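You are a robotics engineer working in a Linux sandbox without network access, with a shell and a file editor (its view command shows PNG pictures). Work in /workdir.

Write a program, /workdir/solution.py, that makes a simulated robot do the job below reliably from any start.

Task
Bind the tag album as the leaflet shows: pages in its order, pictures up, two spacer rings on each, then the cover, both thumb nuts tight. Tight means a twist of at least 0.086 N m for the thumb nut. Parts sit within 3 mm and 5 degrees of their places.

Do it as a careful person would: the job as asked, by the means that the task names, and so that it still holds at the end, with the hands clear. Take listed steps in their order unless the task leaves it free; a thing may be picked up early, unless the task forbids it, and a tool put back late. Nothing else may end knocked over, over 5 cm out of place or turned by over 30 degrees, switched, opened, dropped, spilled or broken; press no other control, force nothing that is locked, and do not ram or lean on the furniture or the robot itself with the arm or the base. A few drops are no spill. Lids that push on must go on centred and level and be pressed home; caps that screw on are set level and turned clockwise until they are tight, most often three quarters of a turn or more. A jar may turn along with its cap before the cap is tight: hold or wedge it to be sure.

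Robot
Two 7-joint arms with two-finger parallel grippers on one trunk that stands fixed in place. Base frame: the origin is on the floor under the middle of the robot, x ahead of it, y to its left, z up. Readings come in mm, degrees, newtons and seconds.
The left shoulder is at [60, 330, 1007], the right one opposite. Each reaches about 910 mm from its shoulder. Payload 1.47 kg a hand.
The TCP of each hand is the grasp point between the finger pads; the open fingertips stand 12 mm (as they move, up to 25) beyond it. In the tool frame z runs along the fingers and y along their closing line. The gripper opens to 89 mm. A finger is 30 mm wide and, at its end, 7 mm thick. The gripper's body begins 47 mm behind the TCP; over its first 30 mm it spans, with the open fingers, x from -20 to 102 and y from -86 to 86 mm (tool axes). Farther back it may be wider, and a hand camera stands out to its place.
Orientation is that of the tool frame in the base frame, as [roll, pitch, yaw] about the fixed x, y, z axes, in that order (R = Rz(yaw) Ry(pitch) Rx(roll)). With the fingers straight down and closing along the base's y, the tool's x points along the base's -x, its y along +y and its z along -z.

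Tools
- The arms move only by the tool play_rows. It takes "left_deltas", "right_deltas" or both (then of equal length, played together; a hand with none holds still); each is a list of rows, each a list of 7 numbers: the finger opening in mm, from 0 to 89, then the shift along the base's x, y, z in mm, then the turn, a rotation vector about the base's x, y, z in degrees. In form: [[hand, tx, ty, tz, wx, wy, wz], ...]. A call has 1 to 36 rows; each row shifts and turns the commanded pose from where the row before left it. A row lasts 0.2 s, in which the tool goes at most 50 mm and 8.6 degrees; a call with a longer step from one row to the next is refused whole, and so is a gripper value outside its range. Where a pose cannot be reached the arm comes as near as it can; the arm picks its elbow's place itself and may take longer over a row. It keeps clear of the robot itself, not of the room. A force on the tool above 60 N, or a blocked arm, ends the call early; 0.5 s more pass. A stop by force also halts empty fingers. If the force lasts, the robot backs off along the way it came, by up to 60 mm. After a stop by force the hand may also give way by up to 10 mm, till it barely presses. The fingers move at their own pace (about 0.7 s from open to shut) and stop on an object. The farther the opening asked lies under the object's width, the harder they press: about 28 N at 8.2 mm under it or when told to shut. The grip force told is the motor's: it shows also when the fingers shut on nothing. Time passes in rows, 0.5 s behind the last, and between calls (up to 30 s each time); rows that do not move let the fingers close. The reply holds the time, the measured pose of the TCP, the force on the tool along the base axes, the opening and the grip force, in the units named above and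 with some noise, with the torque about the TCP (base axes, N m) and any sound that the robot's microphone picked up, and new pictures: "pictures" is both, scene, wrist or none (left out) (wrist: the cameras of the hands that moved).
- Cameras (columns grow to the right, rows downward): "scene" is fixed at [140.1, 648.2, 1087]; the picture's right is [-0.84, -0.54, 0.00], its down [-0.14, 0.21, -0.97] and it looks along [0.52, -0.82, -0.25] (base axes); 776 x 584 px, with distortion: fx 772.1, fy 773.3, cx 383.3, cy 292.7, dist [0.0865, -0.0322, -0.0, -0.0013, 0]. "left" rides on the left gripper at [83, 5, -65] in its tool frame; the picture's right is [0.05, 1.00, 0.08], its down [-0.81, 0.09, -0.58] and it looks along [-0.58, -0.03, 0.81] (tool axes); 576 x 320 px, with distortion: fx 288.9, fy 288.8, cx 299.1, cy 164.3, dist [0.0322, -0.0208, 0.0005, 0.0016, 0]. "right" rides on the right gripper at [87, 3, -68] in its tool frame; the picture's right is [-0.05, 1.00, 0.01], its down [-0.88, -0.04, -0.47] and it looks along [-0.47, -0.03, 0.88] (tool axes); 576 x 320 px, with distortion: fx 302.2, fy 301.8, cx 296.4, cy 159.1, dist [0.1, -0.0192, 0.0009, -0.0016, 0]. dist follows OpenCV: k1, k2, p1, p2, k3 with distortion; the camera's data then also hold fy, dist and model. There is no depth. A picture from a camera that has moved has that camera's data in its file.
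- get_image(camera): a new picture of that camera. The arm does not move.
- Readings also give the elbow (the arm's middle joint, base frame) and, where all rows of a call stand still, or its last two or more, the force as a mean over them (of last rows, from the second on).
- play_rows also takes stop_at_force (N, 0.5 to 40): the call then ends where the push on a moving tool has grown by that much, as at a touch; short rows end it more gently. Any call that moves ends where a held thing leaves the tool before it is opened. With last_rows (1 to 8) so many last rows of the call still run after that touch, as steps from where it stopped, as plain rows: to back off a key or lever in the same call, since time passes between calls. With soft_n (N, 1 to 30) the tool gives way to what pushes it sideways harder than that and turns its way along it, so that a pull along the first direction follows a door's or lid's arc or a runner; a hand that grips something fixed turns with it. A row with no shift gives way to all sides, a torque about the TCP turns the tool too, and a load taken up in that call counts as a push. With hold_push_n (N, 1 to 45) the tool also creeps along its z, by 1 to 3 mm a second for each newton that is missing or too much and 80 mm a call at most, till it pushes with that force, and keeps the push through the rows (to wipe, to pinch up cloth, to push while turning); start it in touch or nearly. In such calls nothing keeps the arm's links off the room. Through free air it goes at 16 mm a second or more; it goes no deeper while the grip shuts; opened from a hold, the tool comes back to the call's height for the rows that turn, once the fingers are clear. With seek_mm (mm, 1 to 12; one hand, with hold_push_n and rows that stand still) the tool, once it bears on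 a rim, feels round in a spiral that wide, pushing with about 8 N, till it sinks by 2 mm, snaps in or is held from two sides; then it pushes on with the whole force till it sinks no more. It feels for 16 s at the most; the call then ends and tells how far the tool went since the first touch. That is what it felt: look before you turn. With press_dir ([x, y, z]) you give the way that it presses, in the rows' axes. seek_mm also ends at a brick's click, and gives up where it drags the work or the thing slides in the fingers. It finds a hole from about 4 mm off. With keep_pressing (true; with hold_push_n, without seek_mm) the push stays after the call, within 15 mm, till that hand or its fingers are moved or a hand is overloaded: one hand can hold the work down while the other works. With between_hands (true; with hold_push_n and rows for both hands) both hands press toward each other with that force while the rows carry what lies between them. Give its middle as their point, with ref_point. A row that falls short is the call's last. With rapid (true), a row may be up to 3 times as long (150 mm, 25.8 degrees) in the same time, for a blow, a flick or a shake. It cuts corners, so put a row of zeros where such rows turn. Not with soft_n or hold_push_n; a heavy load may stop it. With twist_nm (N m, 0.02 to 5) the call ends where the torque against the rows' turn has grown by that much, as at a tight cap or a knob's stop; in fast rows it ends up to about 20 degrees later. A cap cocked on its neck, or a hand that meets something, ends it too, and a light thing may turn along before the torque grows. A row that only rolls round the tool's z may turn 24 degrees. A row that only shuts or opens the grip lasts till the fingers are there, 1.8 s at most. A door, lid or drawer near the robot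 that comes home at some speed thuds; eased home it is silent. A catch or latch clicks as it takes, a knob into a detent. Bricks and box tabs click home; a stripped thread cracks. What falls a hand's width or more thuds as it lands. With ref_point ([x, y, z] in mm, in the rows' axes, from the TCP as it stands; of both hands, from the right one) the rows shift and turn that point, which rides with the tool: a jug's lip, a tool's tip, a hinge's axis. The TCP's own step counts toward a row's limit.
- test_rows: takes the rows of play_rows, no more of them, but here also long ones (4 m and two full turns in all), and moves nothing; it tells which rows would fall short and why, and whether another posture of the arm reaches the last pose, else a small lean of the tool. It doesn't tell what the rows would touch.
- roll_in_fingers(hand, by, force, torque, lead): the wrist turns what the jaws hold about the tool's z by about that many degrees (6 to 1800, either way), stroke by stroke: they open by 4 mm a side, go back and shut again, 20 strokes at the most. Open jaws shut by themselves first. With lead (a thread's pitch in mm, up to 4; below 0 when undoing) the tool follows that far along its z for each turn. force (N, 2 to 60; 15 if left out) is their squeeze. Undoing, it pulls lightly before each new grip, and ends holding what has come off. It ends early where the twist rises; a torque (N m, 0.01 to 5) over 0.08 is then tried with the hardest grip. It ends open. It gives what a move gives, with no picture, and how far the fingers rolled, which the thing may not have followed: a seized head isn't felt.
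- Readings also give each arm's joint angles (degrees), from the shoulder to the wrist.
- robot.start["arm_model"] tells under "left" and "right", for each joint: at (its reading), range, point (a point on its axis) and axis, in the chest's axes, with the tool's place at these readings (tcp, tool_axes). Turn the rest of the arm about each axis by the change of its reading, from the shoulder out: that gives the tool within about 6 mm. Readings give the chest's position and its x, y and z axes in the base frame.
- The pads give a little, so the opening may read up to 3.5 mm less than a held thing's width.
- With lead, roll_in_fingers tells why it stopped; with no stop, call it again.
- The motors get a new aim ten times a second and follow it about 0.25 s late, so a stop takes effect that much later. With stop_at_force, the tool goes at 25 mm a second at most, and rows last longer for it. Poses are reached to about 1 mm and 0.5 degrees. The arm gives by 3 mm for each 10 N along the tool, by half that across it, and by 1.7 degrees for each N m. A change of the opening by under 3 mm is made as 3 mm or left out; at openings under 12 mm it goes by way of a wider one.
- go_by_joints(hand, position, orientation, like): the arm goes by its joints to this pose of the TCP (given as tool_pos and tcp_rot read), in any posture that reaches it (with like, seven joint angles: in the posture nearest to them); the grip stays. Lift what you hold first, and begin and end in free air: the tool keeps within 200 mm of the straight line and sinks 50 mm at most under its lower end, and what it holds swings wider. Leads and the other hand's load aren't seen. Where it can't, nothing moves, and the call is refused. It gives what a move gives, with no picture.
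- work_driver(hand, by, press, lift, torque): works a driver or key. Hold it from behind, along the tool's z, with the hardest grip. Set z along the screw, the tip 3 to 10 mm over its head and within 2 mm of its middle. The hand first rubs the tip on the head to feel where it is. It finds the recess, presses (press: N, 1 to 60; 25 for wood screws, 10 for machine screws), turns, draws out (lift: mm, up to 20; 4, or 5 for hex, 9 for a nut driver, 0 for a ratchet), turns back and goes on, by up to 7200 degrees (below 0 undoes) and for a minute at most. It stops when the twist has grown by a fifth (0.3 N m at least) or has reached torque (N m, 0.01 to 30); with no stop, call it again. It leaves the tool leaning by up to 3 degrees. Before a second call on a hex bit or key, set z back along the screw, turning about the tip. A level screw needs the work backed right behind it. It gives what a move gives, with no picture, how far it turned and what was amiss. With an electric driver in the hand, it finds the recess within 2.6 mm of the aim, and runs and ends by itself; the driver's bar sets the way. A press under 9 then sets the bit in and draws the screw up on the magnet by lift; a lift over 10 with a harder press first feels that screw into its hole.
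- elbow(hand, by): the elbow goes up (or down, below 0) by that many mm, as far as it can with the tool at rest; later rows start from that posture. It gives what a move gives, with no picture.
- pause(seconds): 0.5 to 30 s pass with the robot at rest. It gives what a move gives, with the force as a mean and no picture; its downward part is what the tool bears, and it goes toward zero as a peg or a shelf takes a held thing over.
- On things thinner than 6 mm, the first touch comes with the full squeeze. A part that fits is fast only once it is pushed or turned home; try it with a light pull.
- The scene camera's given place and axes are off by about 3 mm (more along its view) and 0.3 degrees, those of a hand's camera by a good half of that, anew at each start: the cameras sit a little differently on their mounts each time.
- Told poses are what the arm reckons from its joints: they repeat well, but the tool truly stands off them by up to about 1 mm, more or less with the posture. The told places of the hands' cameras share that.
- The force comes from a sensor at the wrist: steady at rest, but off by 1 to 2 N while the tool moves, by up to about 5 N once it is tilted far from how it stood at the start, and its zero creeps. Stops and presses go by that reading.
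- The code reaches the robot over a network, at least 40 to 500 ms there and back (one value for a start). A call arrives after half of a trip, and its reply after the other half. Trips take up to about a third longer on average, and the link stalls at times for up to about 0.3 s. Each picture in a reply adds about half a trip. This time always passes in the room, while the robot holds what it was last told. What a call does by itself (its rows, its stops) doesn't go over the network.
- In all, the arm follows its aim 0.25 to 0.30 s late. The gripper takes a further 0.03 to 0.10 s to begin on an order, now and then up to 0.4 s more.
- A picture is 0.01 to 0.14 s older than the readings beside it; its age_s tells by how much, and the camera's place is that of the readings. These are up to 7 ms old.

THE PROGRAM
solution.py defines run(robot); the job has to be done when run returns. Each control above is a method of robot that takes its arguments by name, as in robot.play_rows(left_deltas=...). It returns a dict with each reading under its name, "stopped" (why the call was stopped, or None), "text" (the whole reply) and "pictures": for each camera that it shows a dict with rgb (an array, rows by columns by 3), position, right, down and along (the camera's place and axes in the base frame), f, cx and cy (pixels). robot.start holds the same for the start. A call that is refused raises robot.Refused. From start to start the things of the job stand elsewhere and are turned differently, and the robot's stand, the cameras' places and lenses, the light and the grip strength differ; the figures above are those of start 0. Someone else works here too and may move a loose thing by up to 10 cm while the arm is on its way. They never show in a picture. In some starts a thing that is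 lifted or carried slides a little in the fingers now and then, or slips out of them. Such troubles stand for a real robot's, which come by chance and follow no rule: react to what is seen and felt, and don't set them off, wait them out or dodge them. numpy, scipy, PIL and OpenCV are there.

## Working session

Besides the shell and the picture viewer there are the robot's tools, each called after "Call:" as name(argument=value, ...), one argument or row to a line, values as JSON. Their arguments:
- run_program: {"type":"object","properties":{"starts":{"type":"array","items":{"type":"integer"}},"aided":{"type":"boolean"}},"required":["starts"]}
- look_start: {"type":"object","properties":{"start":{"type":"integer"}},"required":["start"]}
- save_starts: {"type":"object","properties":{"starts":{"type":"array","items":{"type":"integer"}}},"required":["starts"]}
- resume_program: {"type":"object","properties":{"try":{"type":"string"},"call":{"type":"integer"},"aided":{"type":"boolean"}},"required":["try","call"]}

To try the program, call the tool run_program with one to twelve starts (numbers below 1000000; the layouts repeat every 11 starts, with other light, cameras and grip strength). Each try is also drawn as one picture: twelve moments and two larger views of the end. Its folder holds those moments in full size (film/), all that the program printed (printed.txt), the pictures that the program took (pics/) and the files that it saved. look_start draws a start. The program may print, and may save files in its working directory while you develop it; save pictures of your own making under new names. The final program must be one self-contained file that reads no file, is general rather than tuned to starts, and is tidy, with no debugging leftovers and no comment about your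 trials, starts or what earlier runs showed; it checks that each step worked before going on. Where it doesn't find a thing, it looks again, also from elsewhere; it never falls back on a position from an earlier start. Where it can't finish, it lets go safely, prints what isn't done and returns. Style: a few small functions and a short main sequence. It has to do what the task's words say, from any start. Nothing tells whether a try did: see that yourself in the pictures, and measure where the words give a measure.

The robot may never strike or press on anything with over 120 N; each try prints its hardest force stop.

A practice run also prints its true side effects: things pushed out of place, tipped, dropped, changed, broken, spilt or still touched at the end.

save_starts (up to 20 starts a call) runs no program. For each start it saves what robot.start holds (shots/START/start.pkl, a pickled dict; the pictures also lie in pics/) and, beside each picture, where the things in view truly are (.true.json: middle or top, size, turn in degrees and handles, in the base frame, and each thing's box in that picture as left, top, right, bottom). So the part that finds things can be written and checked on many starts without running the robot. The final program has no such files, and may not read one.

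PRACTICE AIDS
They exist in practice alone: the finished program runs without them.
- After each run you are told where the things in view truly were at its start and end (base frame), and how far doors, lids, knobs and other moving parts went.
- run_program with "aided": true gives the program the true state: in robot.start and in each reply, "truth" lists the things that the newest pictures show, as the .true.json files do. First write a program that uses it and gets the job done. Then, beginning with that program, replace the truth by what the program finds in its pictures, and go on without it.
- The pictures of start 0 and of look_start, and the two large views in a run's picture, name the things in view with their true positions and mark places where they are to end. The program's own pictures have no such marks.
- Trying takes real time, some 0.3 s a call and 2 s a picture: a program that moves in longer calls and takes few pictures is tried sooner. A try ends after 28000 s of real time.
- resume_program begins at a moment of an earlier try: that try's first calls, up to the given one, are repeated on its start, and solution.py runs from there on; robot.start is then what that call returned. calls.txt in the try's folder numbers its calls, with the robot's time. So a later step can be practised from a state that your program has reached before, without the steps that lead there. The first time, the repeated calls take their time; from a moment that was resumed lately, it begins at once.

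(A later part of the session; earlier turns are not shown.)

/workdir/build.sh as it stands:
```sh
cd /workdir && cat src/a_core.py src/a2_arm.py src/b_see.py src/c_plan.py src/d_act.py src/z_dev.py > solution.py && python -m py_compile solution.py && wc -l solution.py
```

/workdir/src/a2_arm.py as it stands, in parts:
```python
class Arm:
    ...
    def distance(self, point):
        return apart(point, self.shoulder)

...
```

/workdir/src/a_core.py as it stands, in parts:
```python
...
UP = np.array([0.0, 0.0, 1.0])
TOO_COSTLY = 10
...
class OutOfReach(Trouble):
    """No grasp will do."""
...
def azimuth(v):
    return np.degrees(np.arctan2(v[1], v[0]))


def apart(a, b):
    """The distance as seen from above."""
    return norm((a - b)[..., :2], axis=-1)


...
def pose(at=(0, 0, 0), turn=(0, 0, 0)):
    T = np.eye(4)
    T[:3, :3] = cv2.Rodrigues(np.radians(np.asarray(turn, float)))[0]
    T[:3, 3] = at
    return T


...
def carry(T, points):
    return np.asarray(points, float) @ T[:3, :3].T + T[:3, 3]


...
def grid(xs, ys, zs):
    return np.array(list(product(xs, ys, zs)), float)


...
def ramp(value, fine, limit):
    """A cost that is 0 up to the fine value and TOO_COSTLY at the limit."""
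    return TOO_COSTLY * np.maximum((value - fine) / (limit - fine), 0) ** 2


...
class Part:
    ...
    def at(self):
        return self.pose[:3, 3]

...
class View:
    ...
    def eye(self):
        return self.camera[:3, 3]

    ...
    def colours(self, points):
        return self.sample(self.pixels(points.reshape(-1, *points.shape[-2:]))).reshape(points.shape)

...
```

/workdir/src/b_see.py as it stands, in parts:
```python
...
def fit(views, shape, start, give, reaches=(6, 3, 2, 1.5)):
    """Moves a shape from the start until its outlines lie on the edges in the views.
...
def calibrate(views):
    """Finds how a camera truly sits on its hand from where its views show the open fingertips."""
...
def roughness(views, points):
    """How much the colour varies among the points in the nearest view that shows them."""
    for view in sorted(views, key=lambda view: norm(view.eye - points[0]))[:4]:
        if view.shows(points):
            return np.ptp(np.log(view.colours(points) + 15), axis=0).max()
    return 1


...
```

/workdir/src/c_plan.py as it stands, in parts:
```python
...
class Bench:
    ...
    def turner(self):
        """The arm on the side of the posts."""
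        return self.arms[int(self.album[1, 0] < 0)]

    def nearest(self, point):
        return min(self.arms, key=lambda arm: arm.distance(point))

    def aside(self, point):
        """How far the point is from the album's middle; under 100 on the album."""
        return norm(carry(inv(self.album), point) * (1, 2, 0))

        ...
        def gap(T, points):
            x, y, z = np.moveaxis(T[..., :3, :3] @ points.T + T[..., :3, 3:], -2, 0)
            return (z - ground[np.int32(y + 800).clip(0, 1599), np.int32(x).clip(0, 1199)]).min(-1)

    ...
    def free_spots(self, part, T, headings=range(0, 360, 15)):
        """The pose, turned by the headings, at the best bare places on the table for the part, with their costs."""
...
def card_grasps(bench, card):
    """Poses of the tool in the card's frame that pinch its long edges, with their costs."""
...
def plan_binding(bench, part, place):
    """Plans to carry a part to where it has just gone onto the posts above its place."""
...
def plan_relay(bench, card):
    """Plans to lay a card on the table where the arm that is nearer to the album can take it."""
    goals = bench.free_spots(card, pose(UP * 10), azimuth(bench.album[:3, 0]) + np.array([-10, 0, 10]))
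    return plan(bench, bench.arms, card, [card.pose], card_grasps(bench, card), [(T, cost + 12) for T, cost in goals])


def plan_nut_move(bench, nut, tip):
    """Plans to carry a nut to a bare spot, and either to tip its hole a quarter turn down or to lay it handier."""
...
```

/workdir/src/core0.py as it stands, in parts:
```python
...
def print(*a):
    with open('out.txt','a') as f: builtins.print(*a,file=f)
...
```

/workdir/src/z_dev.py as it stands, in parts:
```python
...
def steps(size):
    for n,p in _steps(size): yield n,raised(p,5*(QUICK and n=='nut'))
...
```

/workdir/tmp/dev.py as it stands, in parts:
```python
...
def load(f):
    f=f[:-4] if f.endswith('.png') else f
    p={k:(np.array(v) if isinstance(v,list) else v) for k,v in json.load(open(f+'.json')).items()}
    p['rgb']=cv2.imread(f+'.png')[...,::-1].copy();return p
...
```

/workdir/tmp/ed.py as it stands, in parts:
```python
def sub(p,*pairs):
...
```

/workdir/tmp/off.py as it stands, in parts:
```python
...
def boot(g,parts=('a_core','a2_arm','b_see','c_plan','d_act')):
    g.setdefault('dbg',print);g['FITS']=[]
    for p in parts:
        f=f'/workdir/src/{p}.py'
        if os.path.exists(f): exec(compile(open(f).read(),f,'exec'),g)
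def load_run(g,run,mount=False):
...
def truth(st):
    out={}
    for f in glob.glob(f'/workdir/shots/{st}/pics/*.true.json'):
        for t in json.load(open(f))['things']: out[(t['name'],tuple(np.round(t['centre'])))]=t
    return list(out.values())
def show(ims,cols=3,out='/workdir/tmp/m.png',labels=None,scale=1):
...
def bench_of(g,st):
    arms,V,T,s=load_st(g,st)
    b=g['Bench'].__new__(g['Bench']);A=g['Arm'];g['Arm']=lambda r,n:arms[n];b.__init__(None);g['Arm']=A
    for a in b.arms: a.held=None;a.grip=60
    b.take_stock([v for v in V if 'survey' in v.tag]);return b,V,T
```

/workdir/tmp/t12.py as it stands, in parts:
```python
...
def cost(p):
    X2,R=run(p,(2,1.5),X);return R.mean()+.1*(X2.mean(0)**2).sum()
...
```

View /workdir/tmp/m.png

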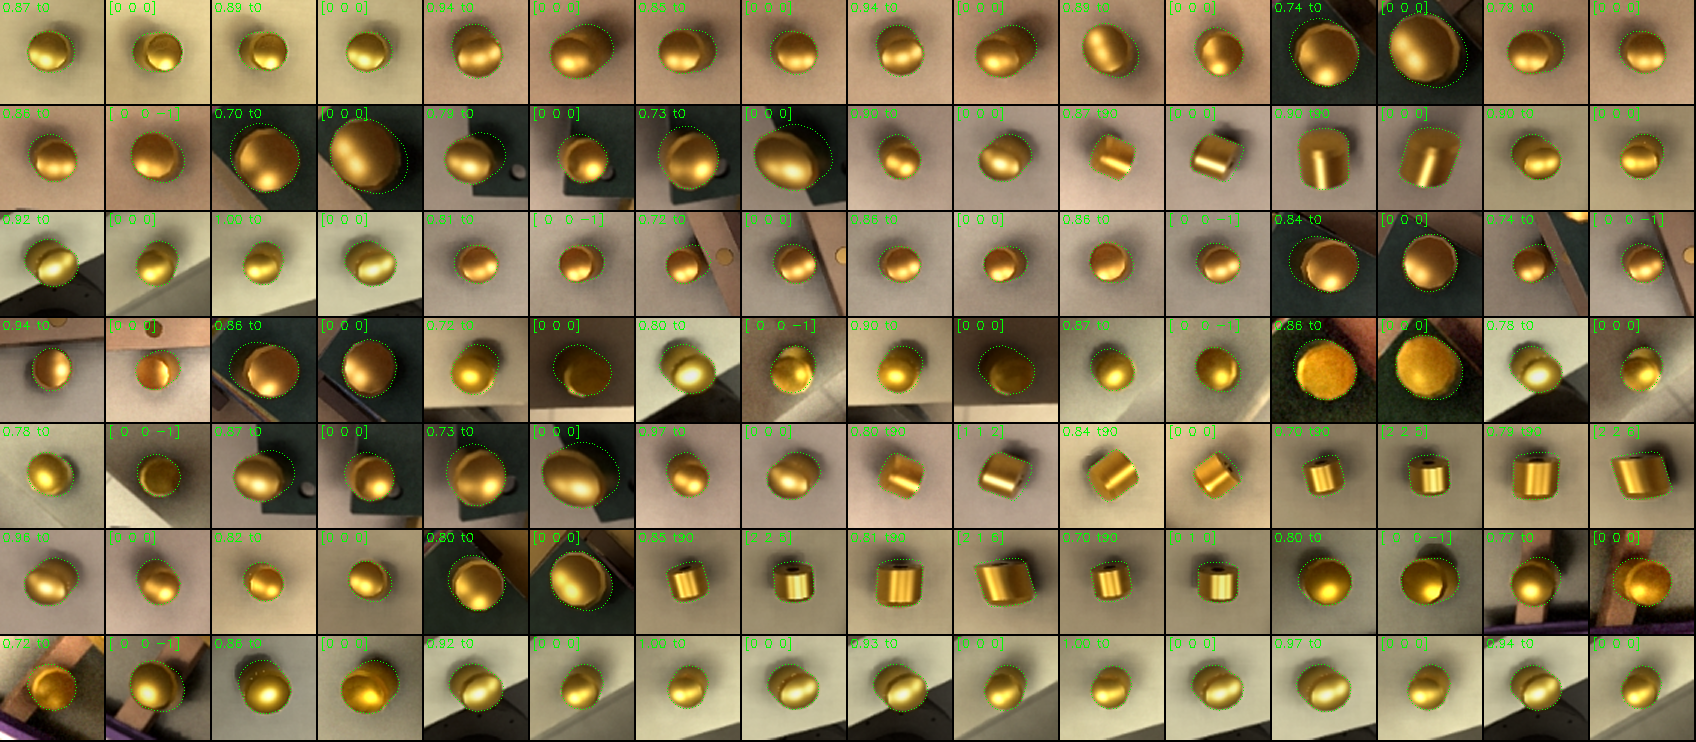

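```bash
cd /workdir/tmp && cat ed.py && cp ../src/b_see.py b_see_old.py && cp ../src/a_core.py a_core_old.py && python - <<'EOF'
from ed import sub
sub('b_see','''    change = (profile[:, :-2] - profile[:, 2:]) / (profile.mean((1, 2), keepdims=True) + 15)
    strength = change @ polarity if polarity else norm(change, axis=2) / 1.7
''','''    inner, outer = profile[:, :-2] + 10, profile[:, 2:] + 10
    strength = norm(inner - outer, axis=2) / (1.7 * profile.mean((1, 2))[:, None] + 25)
    if polarity:
        strength = np.minimum(strength, np.log(inner / outer) @ polarity)
''')
sub('a_core','(0.33, 0.33, 0.33), (-0.33, -0.33, -0.33), (0.4, 0.4, -0.8)','(1, 1, 1), (-1, -1, -1), (1.5, 1.5, -3)')
EOF
cd /workdir; cat > tmp/t32.py <<'EOF'
import sys;sys.path.insert(0,'tmp')
from off import *
import warnings;warnings.simplefilter('ignore')
boot(globals());dbg=lambda *a:0
D={}
for run in sorted(sum([glob.glob(f'/workdir/runs/{a}*') for a in sys.argv[1:]],[])):
    arms,V=load_run(globals(),run,True)
    for n,s,T,m,ids in pickle.load(open(f'{run}/fits.pkl','rb'))[::2]:
        if m<.6: continue
        vs=[V[i] for i in ids]
        if 'thread' in vs[0].tag and len(ids)>1: continue
        T2,m2,_=fit(vs,Part(n,T,s).looks,T,(4,4,4,3,3,3) if n not in('ring','nut') else (4,4,4),(3,2,1.5))
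        D.setdefault((n,len(ids)),[]).append(np.r_[(T2-T)[:3,3],m2-m])
    for a in arms.values():
        old=a.mount_error;a.mount_error=np.eye(4);vs=[v for v in V if v.arm is a and 'survey' in v.tag][:9];a.tool=vs[0].tool;a.width=vs[0].opening
        calibrate(vs);print(a.name,(a.mount_error-old)[:3,3],end=' ');a.mount_error=old
print()
for k,v in sorted(D.items()): print(k,len(v),np.mean(v,0),np.std(v,0))
EOF
python tmp/t32.py 018
```

```text
def sub(p,*pairs):
    p='/workdir/src/'+p+'.py';s=open(p).read()
    for a,b in zip(pairs[::2],pairs[1::2]):
        if isinstance(a,tuple):
            i=s.index(a[0]);j=s.index(a[1],i) if a[1] else len(s);s=s[:i]+b+s[j:]
        else:
            assert a in s,a
            s=s.replace(a,b)
    open(p,'w').write(s)
left [-0.  0.  0.] right [ 0.   -0.01 -0.  ] left [-0. -0. -0.] right [-0.   -0.    0.01] left [ 0. -0. -0.] right [-0. -0.  0.] left [-0.  0.  0.] right [ 0.  0. -0.] 
('blue page', 1) 9 [ 0. -0. -0.  0.] [0.01 0.04 0.01 0.  ]
('blue page', 2) 8 [-0. -0.  0.  0.] [0.01 0.01 0.01 0.  ]
('front cover', 2) 5 [-0. -0. -0. -0.] [0.01 0.   0.02 0.01]
('nut', 1) 1 [-0.46 -0.52 -1.35  0.  ] [0. 0. 0. 0.]
('nut', 2) 20 [-0.08 -0.05 -0.3   0.05] [0.2  0.21 0.47 0.06]
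('orange page', 1) 1 [0.01 0.02 0.05 0.  ] [0. 0. 0. 0.]
('orange page', 2) 6 [0. 0. 0. 0.] [0.   0.   0.01 0.  ]
('purple page', 1) 31 [ 0. -0. -0.  0.] [0.01 0.02 0.02 0.  ]
('purple page', 2) 8 [-0. -0.  0. -0.] [0.   0.   0.01 0.  ]
('red page', 1) 4 [ 0.01 -0.03  0.02  0.  ] [0.   0.05 0.02 0.  ]
('ring', 1) 14 [-0.27  0.04 -0.33 -0.2 ] [0.41 0.1  0.49 0.07]
('ring', 2) 26 [ 0. -0.  0. -0.] [0.01 0.01 0.05 0.01]
('yellow page', 1) 3 [-0.1   0.01  0.06  0.  ] [0.06 0.07 0.59 0.01]
('yellow page', 2) 13 [-0.    0.    0.01 -0.  ] [0.01 0.01 0.01 0.  ]
```

```bash
cd /workdir; cat > tmp/t33.py <<'EOF'
import sys;sys.path.insert(0,'tmp')
from off import *
import warnings;warnings.simplefilter('ignore')
boot(globals())
ims=[]
for st in range(11,22):
    dbg=lambda *a:0
    b,V,T=bench_of(globals(),st);out=[];dbg=lambda *a:out.append(f'{a[3][0]}{a[4]:.0f}')
    t=time.time();nut=b.nuts[0]
    # mosaic
    P=grid(range(950,380,-3),range(560,-560,-3),[b.table]).reshape(190,-1,3);im=np.zeros(P.shape);best=np.full(P.shape[:2],1e9)
    for v in b.views:
        c=v.colours(P);d=norm(P-v.eye,axis=2);k=np.isfinite(c[...,0])&(d<best);im[k]=c[k];best[k]=d[k]
    px=lambda p:(int((560-p[1])/3),int((950-p[0])/3))
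    for T,c in b.free_spots(nut,pose(),[0]): cv2.circle(im,px(T[:3,3]),1,(0,255,0),-1)
    card=b.cards['front cover']
    for T,c in b.free_spots(card,pose(),[azimuth(b.album[:3,0])]): cv2.circle(im,px(T[:3,3]),2,(255,0,255),-1)
    for n in('front cover','yellow page'):
        try: plan_relay(b,b.cards[n])
        except OutOfReach: pass
    for nut in b.nuts[:2]:
        out.append('|');cv2.circle(im,px(nut.at),6,(255,0,0))
        for h in (0,90,180,270):
            nut.pose=pose((*nut.at[:2],b.table+8),UP*h)@pose(turn=(0,90,0))
            try: plan_nut_move(b,nut,True)
            except OutOfReach:
                out.append('->')
                try: plan_nut_move(b,nut,False)
                except OutOfReach: pass
    print('L',st%11,round(time.time()-t),*out);ims.append(im)
show(ims,4,labels=range(11))
EOF
python tmp/t33.py
```

```text
bash:  5036 Killed                     python tmp/t33.py
```

```bash
cd /workdir/tmp && python - <<'EOF'
from ed import sub
sub('c_plan',('    def free_spots','\n\n# ------'),'''    def free_spots(self, part, T, headings=range(0, 360, 15)):
        """The pose, turned by the headings, at some bare places on the table that hold the part, with their costs."""
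        low, high = part.body.min(0) - 18, part.body.max(0) + 18
        patch = carry(pose(turn=UP * np.mean(headings)), grid(*np.linspace(low, high, 9).T[:2], [0]))
        spots = [(roughness(self.views, patch + spot), spot)
                 for spot in grid(range(450, 850, 20), range(-400, 401, 20), [self.table])
                 if cv2.pointPolygonTest(self.extent, tuple(spot[:2]), False) > 0
                 and all(apart(patch + spot, nut.at).min() > 15 for nut in self.nuts[:2] if nut is not part)]
        bare = min(rough for rough, _ in spots) + 0.2
        spots = sorted((spot for rough, spot in spots if rough < bare), key=lambda spot: abs(spot[1]))
        arm = self.turner if part.round else self.nearest(self.album[:3, 3])
        return [(pose(spot, UP * heading) @ T, ramp(arm.distance(spot), 600, 800))
                for spot in spots[::len(spots) // 30 + 1] for heading in headings]
''',
'''        within = cost < 2 * TOO_COSTLY
        cost[within] += ramp(gap(tools[within], points), 2.5, -0.5)
''','''        for costs, poses, within in zip(cost, tools, cost < 2 * TOO_COSTLY):
            costs[within] += ramp(gap(poses[within], points), 2.5, -0.5)
''')
EOF
cd ..; timeout 570 python tmp/t33.py
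```

```text
L 0 2 r87 r87 | l1116 -> l6 l457 -> l6 l218 -> l6 l699 -> l6 | r2 r2 l2 r2
L 1 8 r16 l14 | l544 -> l0 l171 -> l0 l36 -> l1 l196 -> l0 | r836 -> r2 r495 -> r2 r111 -> r2 r280 -> r2
L 2 2 r37 l323 | r81 -> r23 r177 -> r23 r243 -> r23 r258 -> r23 | r91 -> r0 r16 r10 r0
L 3 6 r217 r21 | l436 -> l1 l88 -> l0 l445 -> l1 l173 -> l0 | r123 -> r2 r256 -> r2 l222 -> r2 r428 -> r2
L 4 7 r13 l15 | l55 -> l21 l164 -> l21 l21 -> l21 l333 -> l21 | l266 -> l0 l14 l12 l113 -> l0
L 5 5 r13 l22 | l5 l5 r6 l5 | l107 -> r7 l135 -> r7 r7 l84 -> r7
L 6 5 r14 l16 | l550 -> l1 l130 -> l1 l33 -> l1 l276 -> l1 | l168 -> l1 l1 r77 -> l1 l48 -> l1
L 7 7 r15 l13 | l210 -> l8 l26 -> l8 l24 -> l9 l306 -> l8 | r17 r1 r22 -> r2 r1
L 8 3 r457 r83 | r73 -> l0 r82 -> l0 l76 -> l0 r1 | r179 -> r2 r184 -> r1 r26 -> r1 r63 -> r1
L 9 2 r22 r16 | r0 r1 r31 -> r0 r1 | r201 -> r4 l31 -> r4 r208 -> r4 r137 -> r4
L 10 2 l64 r134 | r1 r1 r3 r1 | r1 r1 r23 -> r0 r1
```

View /workdir/tmp/m.png

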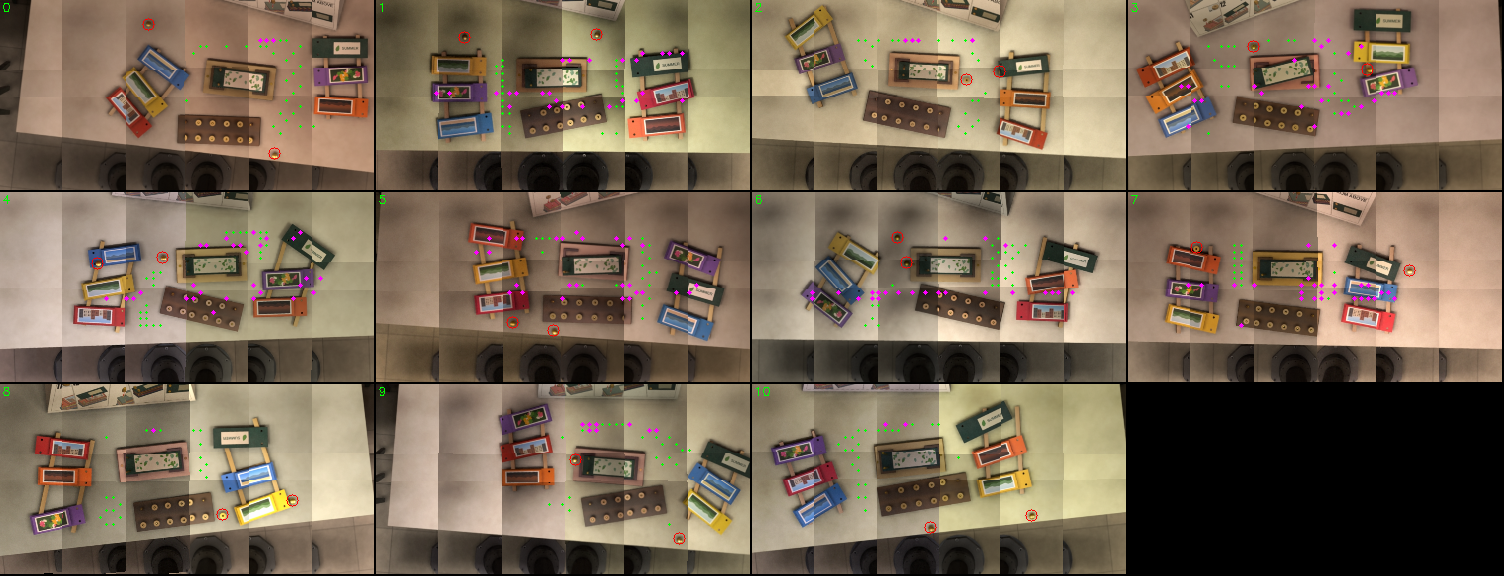

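```bash
cd /workdir; ls shots | tr '\n' ' '; cat > tmp/t34.py <<'EOF'
import sys;sys.path.insert(0,'tmp')
from off import *
for st in sorted(map(int,os.listdir('shots')),key=lambda s:(s%11,s)):
    T={t['name']:t for t in truth(st)}
    print(st%11,st,*[(n[:2],np.round(T[n]['centre']).astype(int).tolist(),round(T[n].get('turn',T[n].get('yaw',0)))) for n in('back cover','front cover') if n in T],T['back cover']['size'][0])
print(T['back cover'],T.keys())
EOF
python tmp/t34.py
```

```text
0 1 10 11 12 13 14 15 16 17 18 19 2 3 4 5 6 7 8 9 Traceback (most recent call last):
  File "/workdir/tmp/t34.py", line 5, in <module>
    print(st%11,st,*[(n[:2],np.round(T[n]['centre']).astype(int).tolist(),round(T[n].get('turn',T[n].get('yaw',0)))) for n in('back cover','front cover') if n in T],T['back cover']['size'][0])
                                                                                                                                                                     ~^^^^^^^^^^^^^^
KeyError: 'back cover'
```

Call:
save_starts(
  starts=[25,36,47,58,69,80,91,102],
)

```text
shots/25: start.pkl, pics/000_scene.true.json, pics/000_right.true.json, pics/000_left.true.json
shots/36: start.pkl, pics/000_scene.true.json, pics/000_right.true.json, pics/000_left.true.json
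shots/47: start.pkl, pics/000_scene.true.json, pics/000_right.true.json, pics/000_left.true.json
shots/58: start.pkl, pics/000_scene.true.json, pics/000_right.true.json, pics/000_left.true.json
shots/69: start.pkl, pics/000_scene.true.json, pics/000_right.true.json, pics/000_left.true.json
shots/80: start.pkl, pics/000_scene.true.json, pics/000_right.true.json, pics/000_left.true.json
shots/91: start.pkl, pics/000_scene.true.json, pics/000_right.true.json, pics/000_left.true.json
shots/102: start.pkl, pics/000_scene.true.json, pics/000_right.true.json, pics/000_left.true.json
```

```bash
cd /workdir; cat > tmp/t34.py <<'EOF'
import sys;sys.path.insert(0,'tmp')
from off import *
for st in sorted(map(int,os.listdir('shots')),key=lambda s:(s%11,s)):
    if st%11!=3: continue
    T={t['name']:t for t in truth(st)}
    print(st%11,st,*[(n[:2],np.round(T[n]['centre']).astype(int).tolist()) for n in sorted(T) if 'cover' in n or 'yell' in n],T['yellow page']['size'][0])
print(T['yellow page'],T.keys())
EOF
python tmp/t34.py
```

```text
3 3 ('fr', [885, -201, 759]) ('ye', [795, -200, 760]) 168.0
3 14 ('fr', [885, -201, 759]) ('ye', [795, -200, 760]) 168.0
3 25 ('fr', [885, -201, 759]) ('ye', [795, -200, 760]) 168.0
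3 36 ('fr', [886, -201, 759]) ('ye', [795, -199, 760]) 168.0
3 47 ('fr', [886, -201, 759]) ('ye', [795, -199, 760]) 168.0
3 58 ('fr', [885, -201, 759]) ('ye', [795, -200, 760]) 168.0
3 69 ('fr', [885, -201, 759]) ('ye', [795, -200, 760]) 168.0
3 80 ('fr', [885, -201, 759]) ('ye', [795, -200, 760]) 168.0
3 91 ('fr', [885, -201, 759]) ('ye', [795, -200, 760]) 168.0
3 102 ('fr', [885, -201, 759]) ('ye', [795, -200, 760]) 168.0
{'name': 'yellow page', 'centre': [795.0, -200.0, 760.0], 'size': [168.0, 58.0, 7.0], 'yaw': -92.0, 'tilt': 0, 'foot_top_z': [756.0, 764.0], 'box': [-4, 252, 90, 286]} dict_keys(['blue page', 'spacer ring', 'orange page', 'purple page', 'yellow page', 'red page', 'front cover'])
```

```bash
cd /workdir/tmp && python - <<'EOF'
from ed import sub
sub('c_plan',('    def free_spots','\n\n# ------'),'''    def free_spots(self, part, T, headings=range(0, 360, 15)):
        """The pose of a ring or nut, turned by the headings, at some bare places on the table, with their costs."""
        patch = grid(range(-27, 28, 6), range(-27, 28, 6), [0])
        spots = [(roughness(self.views, patch + spot), spot)
                 for spot in grid(range(450, 850, 20), range(-400, 401, 20), [self.table])
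                 if cv2.pointPolygonTest(self.extent, tuple(spot[:2]), False) > 0
                 and all(apart(spot, nut.at) > 45 for nut in self.nuts[:2] if nut is not part)]
        bare = min(rough for rough, _ in spots) + 0.2
        spots = sorted((spot for rough, spot in spots if rough < bare), key=lambda spot: abs(spot[1]))
        return [(pose(spot, UP * heading) @ T, ramp(self.turner.distance(spot), 600, 800))
                for spot in spots[::len(spots) // 30 + 1] for heading in headings]
''',
'def plan(bench, arms, part, starts, grasps, goals):','def plan(bench, arms, part, starts, grasps, goals, limit=2 * TOO_COSTLY):',
'    if cost > 2 * TOO_COSTLY:\n        raise OutOfReach(f"there','    if cost > limit:\n        raise OutOfReach(f"there',
('    return plan(bench, bench.arms, part, [part.pose], card_grasps(bench, part), goals)','def plan_nut_move'),
'''    limit = TOO_COSTLY * (2 if bench.aside(part.at) < 100 else 1)
    return plan(bench, bench.arms, part, [part.pose], card_grasps(bench, part), goals, limit)


def plan_relay(bench, card, place):
    """Plans to lay a card across the album, where either hand can get a better grasp on it."""
    goals = [(bench.album @ place @ pose((along, 0, 0), UP * side * heading) @ pose((6, 0, 0)), abs(heading - 90) / 15)
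             for along, side, heading in product((-35, -10), (1, -1), (70, 90, 110))]
    return plan(bench, bench.arms, card, [card.pose], card_grasps(bench, card), goals, TOO_COSTLY)


''')
sub('d_act','plan_relay(bench, card)','plan_relay(bench, card, place)')
EOF
cd ..; cat > tmp/t35.py <<'EOF'
import sys;sys.path.insert(0,'tmp')
from off import *
import warnings;warnings.simplefilter('ignore')
boot(globals())
for st in range(11,22):
    dbg=lambda *a:0
    b,V,T=bench_of(globals(),st);out=[];dbg=lambda *a:out.append(f'{a[3][0]}{a[4]:.0f}')
    for n,place in steps(b.size):
      if n in b.cards:
        c=b.cards[n];out.append('| '+n[:2])
        try: plan_binding(b,c,place)
        except OutOfReach: pass
        try:
            arm,pick,put=plan_relay(b,c,place);c.pose=put@inv(pick)@c.pose
            dbg=lambda *a:out.append(f'{a[3][0]}{a[4]:.0f}(z{a[7][2]:.0f},x{a[7][0]:.0f})');plan_binding(b,c,place)
        except OutOfReach: pass
        dbg=lambda *a:out.append(f'{a[3][0]}{a[4]:.0f}');c.pose=b.album@place
      b.bound.append((n,place))
    print('L',st%11,*out)
EOF
timeout 570 python tmp/t35.py
```

```text
L 0 | bl r5 l7 r9(z22,x30) | or r2 r3 r7(z22,x30) | pu r1 r6 r7(z22,x30) | ye r2 l5 r7(z22,x30) | re r1 l5 r7(z22,x30) | fr r16 r22
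L 1 | bl l1 l7 r7(z22,x-52) | or r2 r4 r6(z20,x-47) | pu l2 l4 l6(z20,x34) | ye l2 l4 l6(z20,x34) | re r3 r4 l6(z20,x34) | fr r4 r3 l5(z23,x32)
L 2 | bl l2 l6 r8(z23,x-48) | or r3 r5 l6(z20,x35) | pu l11 l5 r6(z20,x-47) | ye l137 l8 r6(z20,x-47) | re r5 r4 l6(z20,x35) | fr r3 r4 r5(z24,x-37)
L 3 | bl l2 l4 l6(z21,x38) | or l1 l4 r13(z19,x-56) | pu r11 r5 l5(z19,x39) | ye r11 r9 r12(z19,x-56) | re l1 l5 l5(z19,x39) | fr r211 r206
L 4 | bl l3 l7 l8(z23,x40) | or r1 l5 r6(z22,x-42) | pu r2 r6 l6(z20,x35) | ye l5 l5 r6(z20,x-49) | re l3 l3 l6(z20,x35) | fr r1 r4 r5(z22,x-41)
L 5 | bl r1 r4 l8(z22,x44) | or l95 l68 | pu r3 r3 l6(z20,x38) | ye l15 l5 r6(z19,x-51) | re l5 r3 l6(z20,x38) | fr r1 r4 l6(z23,x31)
L 6 | bl l3 l8 l9(z23,x38) | or r3 r5 r5(z20,x-49) | pu l3 l6 r5(z20,x-49) | ye l6 l5 r5(z20,x-49) | re r2 r5 r5(z20,x-49) | fr r3 r5 r5(z23,x-43)
L 7 | bl r3 r9 l12(z26,x23) | or l4 l6 l6(z22,x36) | pu l3 l5 l6(z23,x32) | ye l1 l6 l6(z23,x32) | re l2 r5 l6(z22,x36) | fr r3 r5 r6(z23,x-45)
L 8 | bl l2 r5 r9(z23,x-54) | or l1 l4 l5(z19,x38) | pu l2 l5 r8(z19,x-54) | ye r5 r3 l5(z19,x38) | re l2 l3 r8(z19,x-54) | fr r123 r8 l5(z22,x30)
L 9 | bl r1 r7 r7(z22,x-47) | or r4 r4 r7(z22,x29) | pu l10 l10 r7(z22,x29) | ye r1 r6 r7(z22,x29) | re l5 l5 r7(z22,x29) | fr r1 r3 r6(z24,x25)
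L 10 | bl l2 l7 r11(z23,x-53) | or r7 r6 r9(z20,x-52) | pu l3 l5 r8(z19,x-54) | ye r6 r4 l5(z20,x38) | re l3 l5 l5(z20,x38) | fr l44 l46
```

```bash
cd /workdir; sh build.sh
```

```text
1279 solution.py
```

Call:
run_program(
  starts=[0,2,3,4,7,8],
  aided=true,
)

```text
start 0: the program ran to its end; ended at 1200 s after 613 calls; force stops 0; side effects: none; picture: runs/020_start0/film.png
truly, at the start (base frame, mm): blue page middle [751.0, 69.0, 758.0], turned 53.0 degrees; spacer ring middle [580.0, -154.0, 761.0], turned 109.0 degrees; spacer ring middle [582.0, -116.0, 761.0], turned -96.0 degrees; orange page middle [632.0, -461.0, 758.0], turned 87.0 degrees; spacer ring middle [583.0, -76.0, 761.0], turned 71.0 degrees; spacer ring middle [585.0, -37.0, 761.0], turned -75.0 degrees; purple page middle [726.0, -460.0, 758.0], turned -86.0 degrees; spacer ring middle [535.0, -192.0, 761.0], turned 76.0 degrees; spacer ring middle [537.0, -154.0, 761.0], turned 96.0 degrees; yellow page middle [677.0, 128.0, 758.0], turned 39.0 degrees; spacer ring middle [538.0, -114.0, 761.0], turned -86.0 degrees; spacer ring middle [540.0, -74.0, 761.0], turned 106.0 degrees; red page middle [616.0, 174.0, 758.0], turned 41.0 degrees; spacer ring middle [541.0, -35.0, 761.0], turned -104.0 degrees; spacer ring middle [542.0, 3.0, 761.0], turned 94.0 degrees; front cover middle [808.0, -458.0, 757.0], turned -90.0 degrees
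truly, at the end (base frame, mm): blue page middle [711.0, -156.0, 763.0], turned -96.0 degrees; spacer ring middle [699.0, -92.0, 764.0], turned -100.0 degrees; orange page middle [711.0, -157.0, 770.0], turned -96.0 degrees; spacer ring middle [700.0, -92.0, 771.0], turned -63.0 degrees; purple page middle [711.0, -156.0, 777.0], turned -96.0 degrees; spacer ring middle [700.0, -92.0, 778.0], turned 99.0 degrees; yellow page middle [710.0, -156.0, 784.0], turned -96.0 degrees; spacer ring middle [699.0, -92.0, 785.0], turned 107.0 degrees; red page middle [711.0, -157.0, 790.0], turned -96.0 degrees; spacer ring middle [699.0, -92.0, 792.0], turned 93.0 degrees; front cover middle [710.0, -156.0, 796.0], turned -96.0 degrees; thumb nut middle [700.0, -92.0, 810.0], turned -7.0 degrees; thumb nut middle [736.0, -96.0, 810.0], turned -5.0 degrees; page rest middle [721.0, -467.0, 749.0], turned -88.0 degrees; back cover middle [711.0, -157.0, 781.0], turned -97.0 degrees
Trouble: no red page is in sight
Trouble: the nut is not in the hand
The album is bound.

start 2: the program ran to its end; ended at 2957 s after 1382 calls; force stops 0; side effects: album right rest on the floor; picture: runs/020_start2/film.png
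truly, at the start (base frame, mm): blue page middle [687.0, 324.0, 749.0], turned -71.0 degrees; spacer ring middle [620.0, 33.0, 753.0], turned 89.0 degrees; spacer ring middle [628.0, 72.0, 753.0], turned 83.0 degrees; orange page middle [655.0, -257.0, 749.0], turned -93.0 degrees; spacer ring middle [636.0, 112.0, 753.0], turned -86.0 degrees; spacer ring middle [645.0, 151.0, 753.0], turned 60.0 degrees; purple page middle [775.0, 360.0, 749.0], turned 108.0 degrees; spacer ring middle [565.0, 3.0, 753.0], turned 92.0 degrees; spacer ring middle [573.0, 43.0, 753.0], turned -82.0 degrees; yellow page middle [866.0, 392.0, 749.0], turned 128.0 degrees; spacer ring middle [582.0, 82.0, 753.0], turned -101.0 degrees; spacer ring middle [590.0, 122.0, 753.0], turned 60.0 degrees; red page middle [553.0, -246.0, 749.0], turned 72.0 degrees; spacer ring middle [599.0, 161.0, 753.0], turned 84.0 degrees; spacer ring middle [607.0, 201.0, 753.0], turned 63.0 degrees; front cover middle [752.0, -251.0, 748.0], turned -83.0 degrees
truly, at the end (base frame, mm): blue page middle [738.0, 42.0, 753.0], turned -95.0 degrees; orange page middle [737.0, 43.0, 759.0], turned -94.0 degrees; purple page middle [738.0, 43.0, 765.0], turned -95.0 degrees; yellow page middle [737.0, 43.0, 772.0], turned -94.0 degrees; red page middle [736.0, 43.0, 778.0], turned -95.0 degrees; front cover middle [736.0, 43.0, 784.0], turned -95.0 degrees; thumb nut middle [549.0, -80.0, 740.0], turned -79.0 degrees; thumb nut middle [759.0, 100.0, 797.0], turned -71.0 degrees; page rest middle [780.0, 351.0, 739.0], turned -71.0 degrees
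Trouble: something is in the way beside the purple page
Trouble: something is in the way beside the yellow page
Trouble: a nut does not stay upright
Trouble: a nut does not stay upright
Trouble: a nut does not stay upright
Trouble: a nut does not stay upright
Trouble: a nut does not stay upright
Trouble: the nut is not where it should be
Trouble: the nut is not where it should be
Trouble: the nut is not where it should be
Not done: nut

start 3: the program ran to its end; ended at 1727 s after 817 calls; force stops 0; side effects: none; picture: runs/020_start3/film.png
truly, at the start (base frame, mm): blue page middle [601.0, 383.0, 760.0], turned 113.0 degrees; spacer ring middle [614.0, 54.0, 764.0], turned 71.0 degrees; spacer ring middle [620.0, 93.0, 764.0], turned -107.0 degrees; orange page middle [677.0, 420.0, 760.0], turned -61.0 degrees; spacer ring middle [625.0, 133.0, 764.0], turned -117.0 degrees; spacer ring middle [633.0, 173.0, 764.0], turned 82.0 degrees; purple page middle [706.0, -220.0, 760.0], turned 103.0 degrees; spacer ring middle [568.0, 20.0, 764.0], turned -110.0 degrees; spacer ring middle [572.0, 61.0, 764.0], turned -113.0 degrees; yellow page middle [795.0, -200.0, 760.0], turned -92.0 degrees; spacer ring middle [578.0, 100.0, 764.0], turned 90.0 degrees; spacer ring middle [584.0, 139.0, 764.0], turned 83.0 degrees; red page middle [751.0, 445.0, 760.0], turned -65.0 degrees; spacer ring middle [593.0, 180.0, 764.0], turned -80.0 degrees; spacer ring middle [599.0, 220.0, 764.0], turned -108.0 degrees; front cover middle [885.0, -201.0, 759.0], turned -92.0 degrees
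truly, at the end (base frame, mm): blue page middle [735.0, 95.0, 770.0], turned -79.0 degrees; orange page middle [735.0, 95.0, 777.0], turned -79.0 degrees; purple page middle [735.0, 95.0, 784.0], turned -79.0 degrees; yellow page middle [735.0, 95.0, 792.0], turned -79.0 degrees; red page middle [735.0, 95.0, 799.0], turned -79.0 degrees; front cover middle [735.0, 94.0, 805.0], turned -79.0 degrees; thumb nut middle [741.0, 165.0, 822.0], turned -126.0 degrees; thumb nut middle [666.0, 464.0, 754.0], turned 180.0 degrees; page rest middle [691.0, 405.0, 751.0], turned -65.0 degrees; page rest middle [695.0, -207.0, 751.0], turned -89.0 degrees
Trouble: something is in the way beside the yellow page
Trouble: the front cover is not where it should be
Trouble: something is in the way beside the front cover
Trouble: the left arm was stopped on its way
Trouble: the nut is not in the hand
Trouble: no cards are in sight
Trouble: the nut is not on the posts
Trouble: no nut is in sight
Trouble: something is in the way beside the nut
Trouble: there is no way to take the nut
Not done: nut

start 4: the program ran to its end; ended at 1465 s after 615 calls; force stops 0; side effects: none; picture: runs/020_start4/film.png
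truly, at the start (base frame, mm): blue page middle [761.0, 217.0, 745.0], turned -83.0 degrees; spacer ring middle [609.0, -104.0, 749.0], turned -108.0 degrees; spacer ring middle [618.0, -67.0, 749.0], turned 96.0 degrees; orange page middle [605.0, -278.0, 745.0], turned 92.0 degrees; spacer ring middle [626.0, -28.0, 749.0], turned -108.0 degrees; spacer ring middle [634.0, 7.0, 749.0], turned 90.0 degrees; purple page middle [690.0, -305.0, 745.0], turned 93.0 degrees; spacer ring middle [558.0, -132.0, 749.0], turned 89.0 degrees; spacer ring middle [567.0, -94.0, 749.0], turned -111.0 degrees; yellow page middle [665.0, 236.0, 745.0], turned 100.0 degrees; spacer ring middle [576.0, -57.0, 749.0], turned -90.0 degrees; spacer ring middle [584.0, -19.0, 749.0], turned -84.0 degrees; red page middle [580.0, 261.0, 745.0], turned 87.0 degrees; spacer ring middle [594.0, 18.0, 749.0], turned -97.0 degrees; spacer ring middle [602.0, 56.0, 749.0], turned 67.0 degrees; front cover middle [786.0, -364.0, 744.0], turned -125.0 degrees
truly, at the end (base frame, mm): blue page middle [731.0, -71.0, 751.0], turned -88.0 degrees; orange page middle [731.0, -71.0, 757.0], turned -88.0 degrees; purple page middle [732.0, -71.0, 764.0], turned -88.0 degrees; yellow page middle [732.0, -70.0, 771.0], turned -88.0 degrees; red page middle [730.0, -71.0, 778.0], turned -89.0 degrees; front cover middle [730.0, -71.0, 784.0], turned -89.0 degrees; thumb nut middle [711.0, -9.0, 798.0], turned 177.0 degrees; thumb nut middle [747.0, -7.0, 799.0], turned 29.0 degrees; page rest middle [686.0, -311.0, 736.0], turned -106.0 degrees; page rest middle [668.0, 233.0, 736.0], turned -102.0 degrees
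The album is bound.

start 7: the program ran to its end; ended at 1573 s after 770 calls; force stops 0; side effects: none; picture: runs/020_start7/film.png
truly, at the start (base frame, mm): blue page middle [657.0, -167.0, 757.0], turned 81.0 degrees; spacer ring middle [587.0, 50.0, 760.0], turned 80.0 degrees; spacer ring middle [593.0, 88.0, 760.0], turned 88.0 degrees; orange page middle [747.0, 366.0, 757.0], turned 77.0 degrees; spacer ring middle [598.0, 127.0, 760.0], turned 75.0 degrees; spacer ring middle [601.0, 165.0, 760.0], turned 87.0 degrees; purple page middle [656.0, 369.0, 757.0], turned 84.0 degrees; spacer ring middle [541.0, 17.0, 760.0], turned 79.0 degrees; spacer ring middle [545.0, 55.0, 760.0], turned -84.0 degrees; yellow page middle [573.0, 369.0, 757.0], turned 78.0 degrees; spacer ring middle [550.0, 93.0, 760.0], turned -81.0 degrees; spacer ring middle [556.0, 133.0, 760.0], turned 78.0 degrees; red page middle [574.0, -160.0, 757.0], turned 79.0 degrees; spacer ring middle [561.0, 171.0, 760.0], turned -99.0 degrees; spacer ring middle [566.0, 210.0, 760.0], turned 80.0 degrees; front cover middle [736.0, -173.0, 756.0], turned -110.0 degrees
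truly, at the end (base frame, mm): blue page middle [722.0, 82.0, 762.0], turned -91.0 degrees; orange page middle [721.0, 82.0, 769.0], turned -91.0 degrees; purple page middle [721.0, 82.0, 776.0], turned -92.0 degrees; yellow page middle [721.0, 82.0, 782.0], turned -92.0 degrees; red page middle [722.0, 82.0, 789.0], turned -91.0 degrees; front cover middle [723.0, 82.0, 795.0], turned -90.0 degrees; thumb nut middle [741.0, 145.0, 811.0], turned 104.0 degrees; thumb nut middle [705.0, 145.0, 812.0], turned -116.0 degrees; page rest middle [660.0, 362.0, 748.0], turned -89.0 degrees; page rest middle [660.0, -174.0, 748.0], turned -94.0 degrees
Trouble: no purple page is in sight
Trouble: the nut is not in the hand
Trouble: no nut is in sight
Trouble: no nut is in sight
Trouble: no nut is in sight
Trouble: no nut is in sight
Trouble: no nut is in sight
Trouble: no nut is in sight
Trouble: no nut is in sight
Trouble: no nut is in sight
Not done: nut

start 8: the program ran to its end; ended at 938 s after 379 calls; force stops 0; side effects: album right rest tipped; album right rest on the floor; album orange on the floor; album purple on the floor; album yellow on the floor; album red on the floor; picture: runs/020_start8/film.png
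truly, at the start (base frame, mm): blue page middle [672.0, -186.0, 761.0], turned -76.0 degrees; spacer ring middle [598.0, -13.0, 766.0], turned 98.0 degrees; spacer ring middle [594.0, 22.0, 766.0], turned -93.0 degrees; orange page middle [673.0, 367.0, 761.0], turned 88.0 degrees; spacer ring middle [589.0, 60.0, 766.0], turned 113.0 degrees; spacer ring middle [584.0, 97.0, 766.0], turned 117.0 degrees; purple page middle [548.0, 388.0, 761.0], turned 102.0 degrees; spacer ring middle [558.0, -57.0, 766.0], turned 90.0 degrees; spacer ring middle [554.0, -19.0, 766.0], turned 108.0 degrees; yellow page middle [583.0, -224.0, 761.0], turned 109.0 degrees; spacer ring middle [548.0, 16.0, 766.0], turned 76.0 degrees; spacer ring middle [544.0, 55.0, 766.0], turned -71.0 degrees; red page middle [761.0, 375.0, 761.0], turned -96.0 degrees; spacer ring middle [539.0, 92.0, 766.0], turned -69.0 degrees; spacer ring middle [534.0, 129.0, 766.0], turned 91.0 degrees; front cover middle [792.0, -162.0, 760.0], turned 91.0 degrees
truly, at the end (base frame, mm): blue page middle [718.0, 104.0, 774.0], turned -84.0 degrees; spacer ring middle [625.0, -40.0, 766.0], turned 107.0 degrees; spacer ring middle [615.0, -5.0, 766.0], turned -84.0 degrees; orange page middle [447.0, -134.0, 10.0], turned -14.0 degrees; spacer ring middle [605.0, 31.0, 766.0], turned 123.0 degrees; spacer ring middle [593.0, 67.0, 766.0], turned 126.0 degrees; purple page middle [143.0, 462.0, 10.0], turned -50.0 degrees; spacer ring middle [602.0, -120.0, 749.0], turned 39.0 degrees; spacer ring middle [582.0, -55.0, 766.0], turned 124.0 degrees; yellow page middle [174.0, 320.0, 10.0], turned 16.0 degrees; spacer ring middle [572.0, -18.0, 766.0], turned 91.0 degrees; spacer ring middle [560.0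, 19.0, 766.0], turned -62.0 degrees; red page middle [300.0, -186.0, 10.0], turned -84.0 degrees; spacer ring middle [549.0, 55.0, 766.0], turned -60.0 degrees; front cover middle [-3.0, 607.0, 35.0], turned -53.0 degrees; thumb nut middle [527.0, 201.0, 754.0], turned -68.0 degrees
Trouble: the right arm was stopped on its way
Trouble: the nut is not in the hand
Trouble: the blue page does not sit in its place
Trouble: the blue page does not sit in its place
Trouble: the blue page does not sit in its place
Trouble: the blue page does not sit in its place
Trouble: the blue page does not sit in its place
Trouble: the blue page does not sit in its place
Trouble: the left arm was stopped on its way
Trouble: the blue page does not sit in its place
Not done: blue page, ring, ring, orange page, ring, ring, purple page, ring, ring, yellow page, ring, ring, red page, ring, ring, front cover, nut, nut
```

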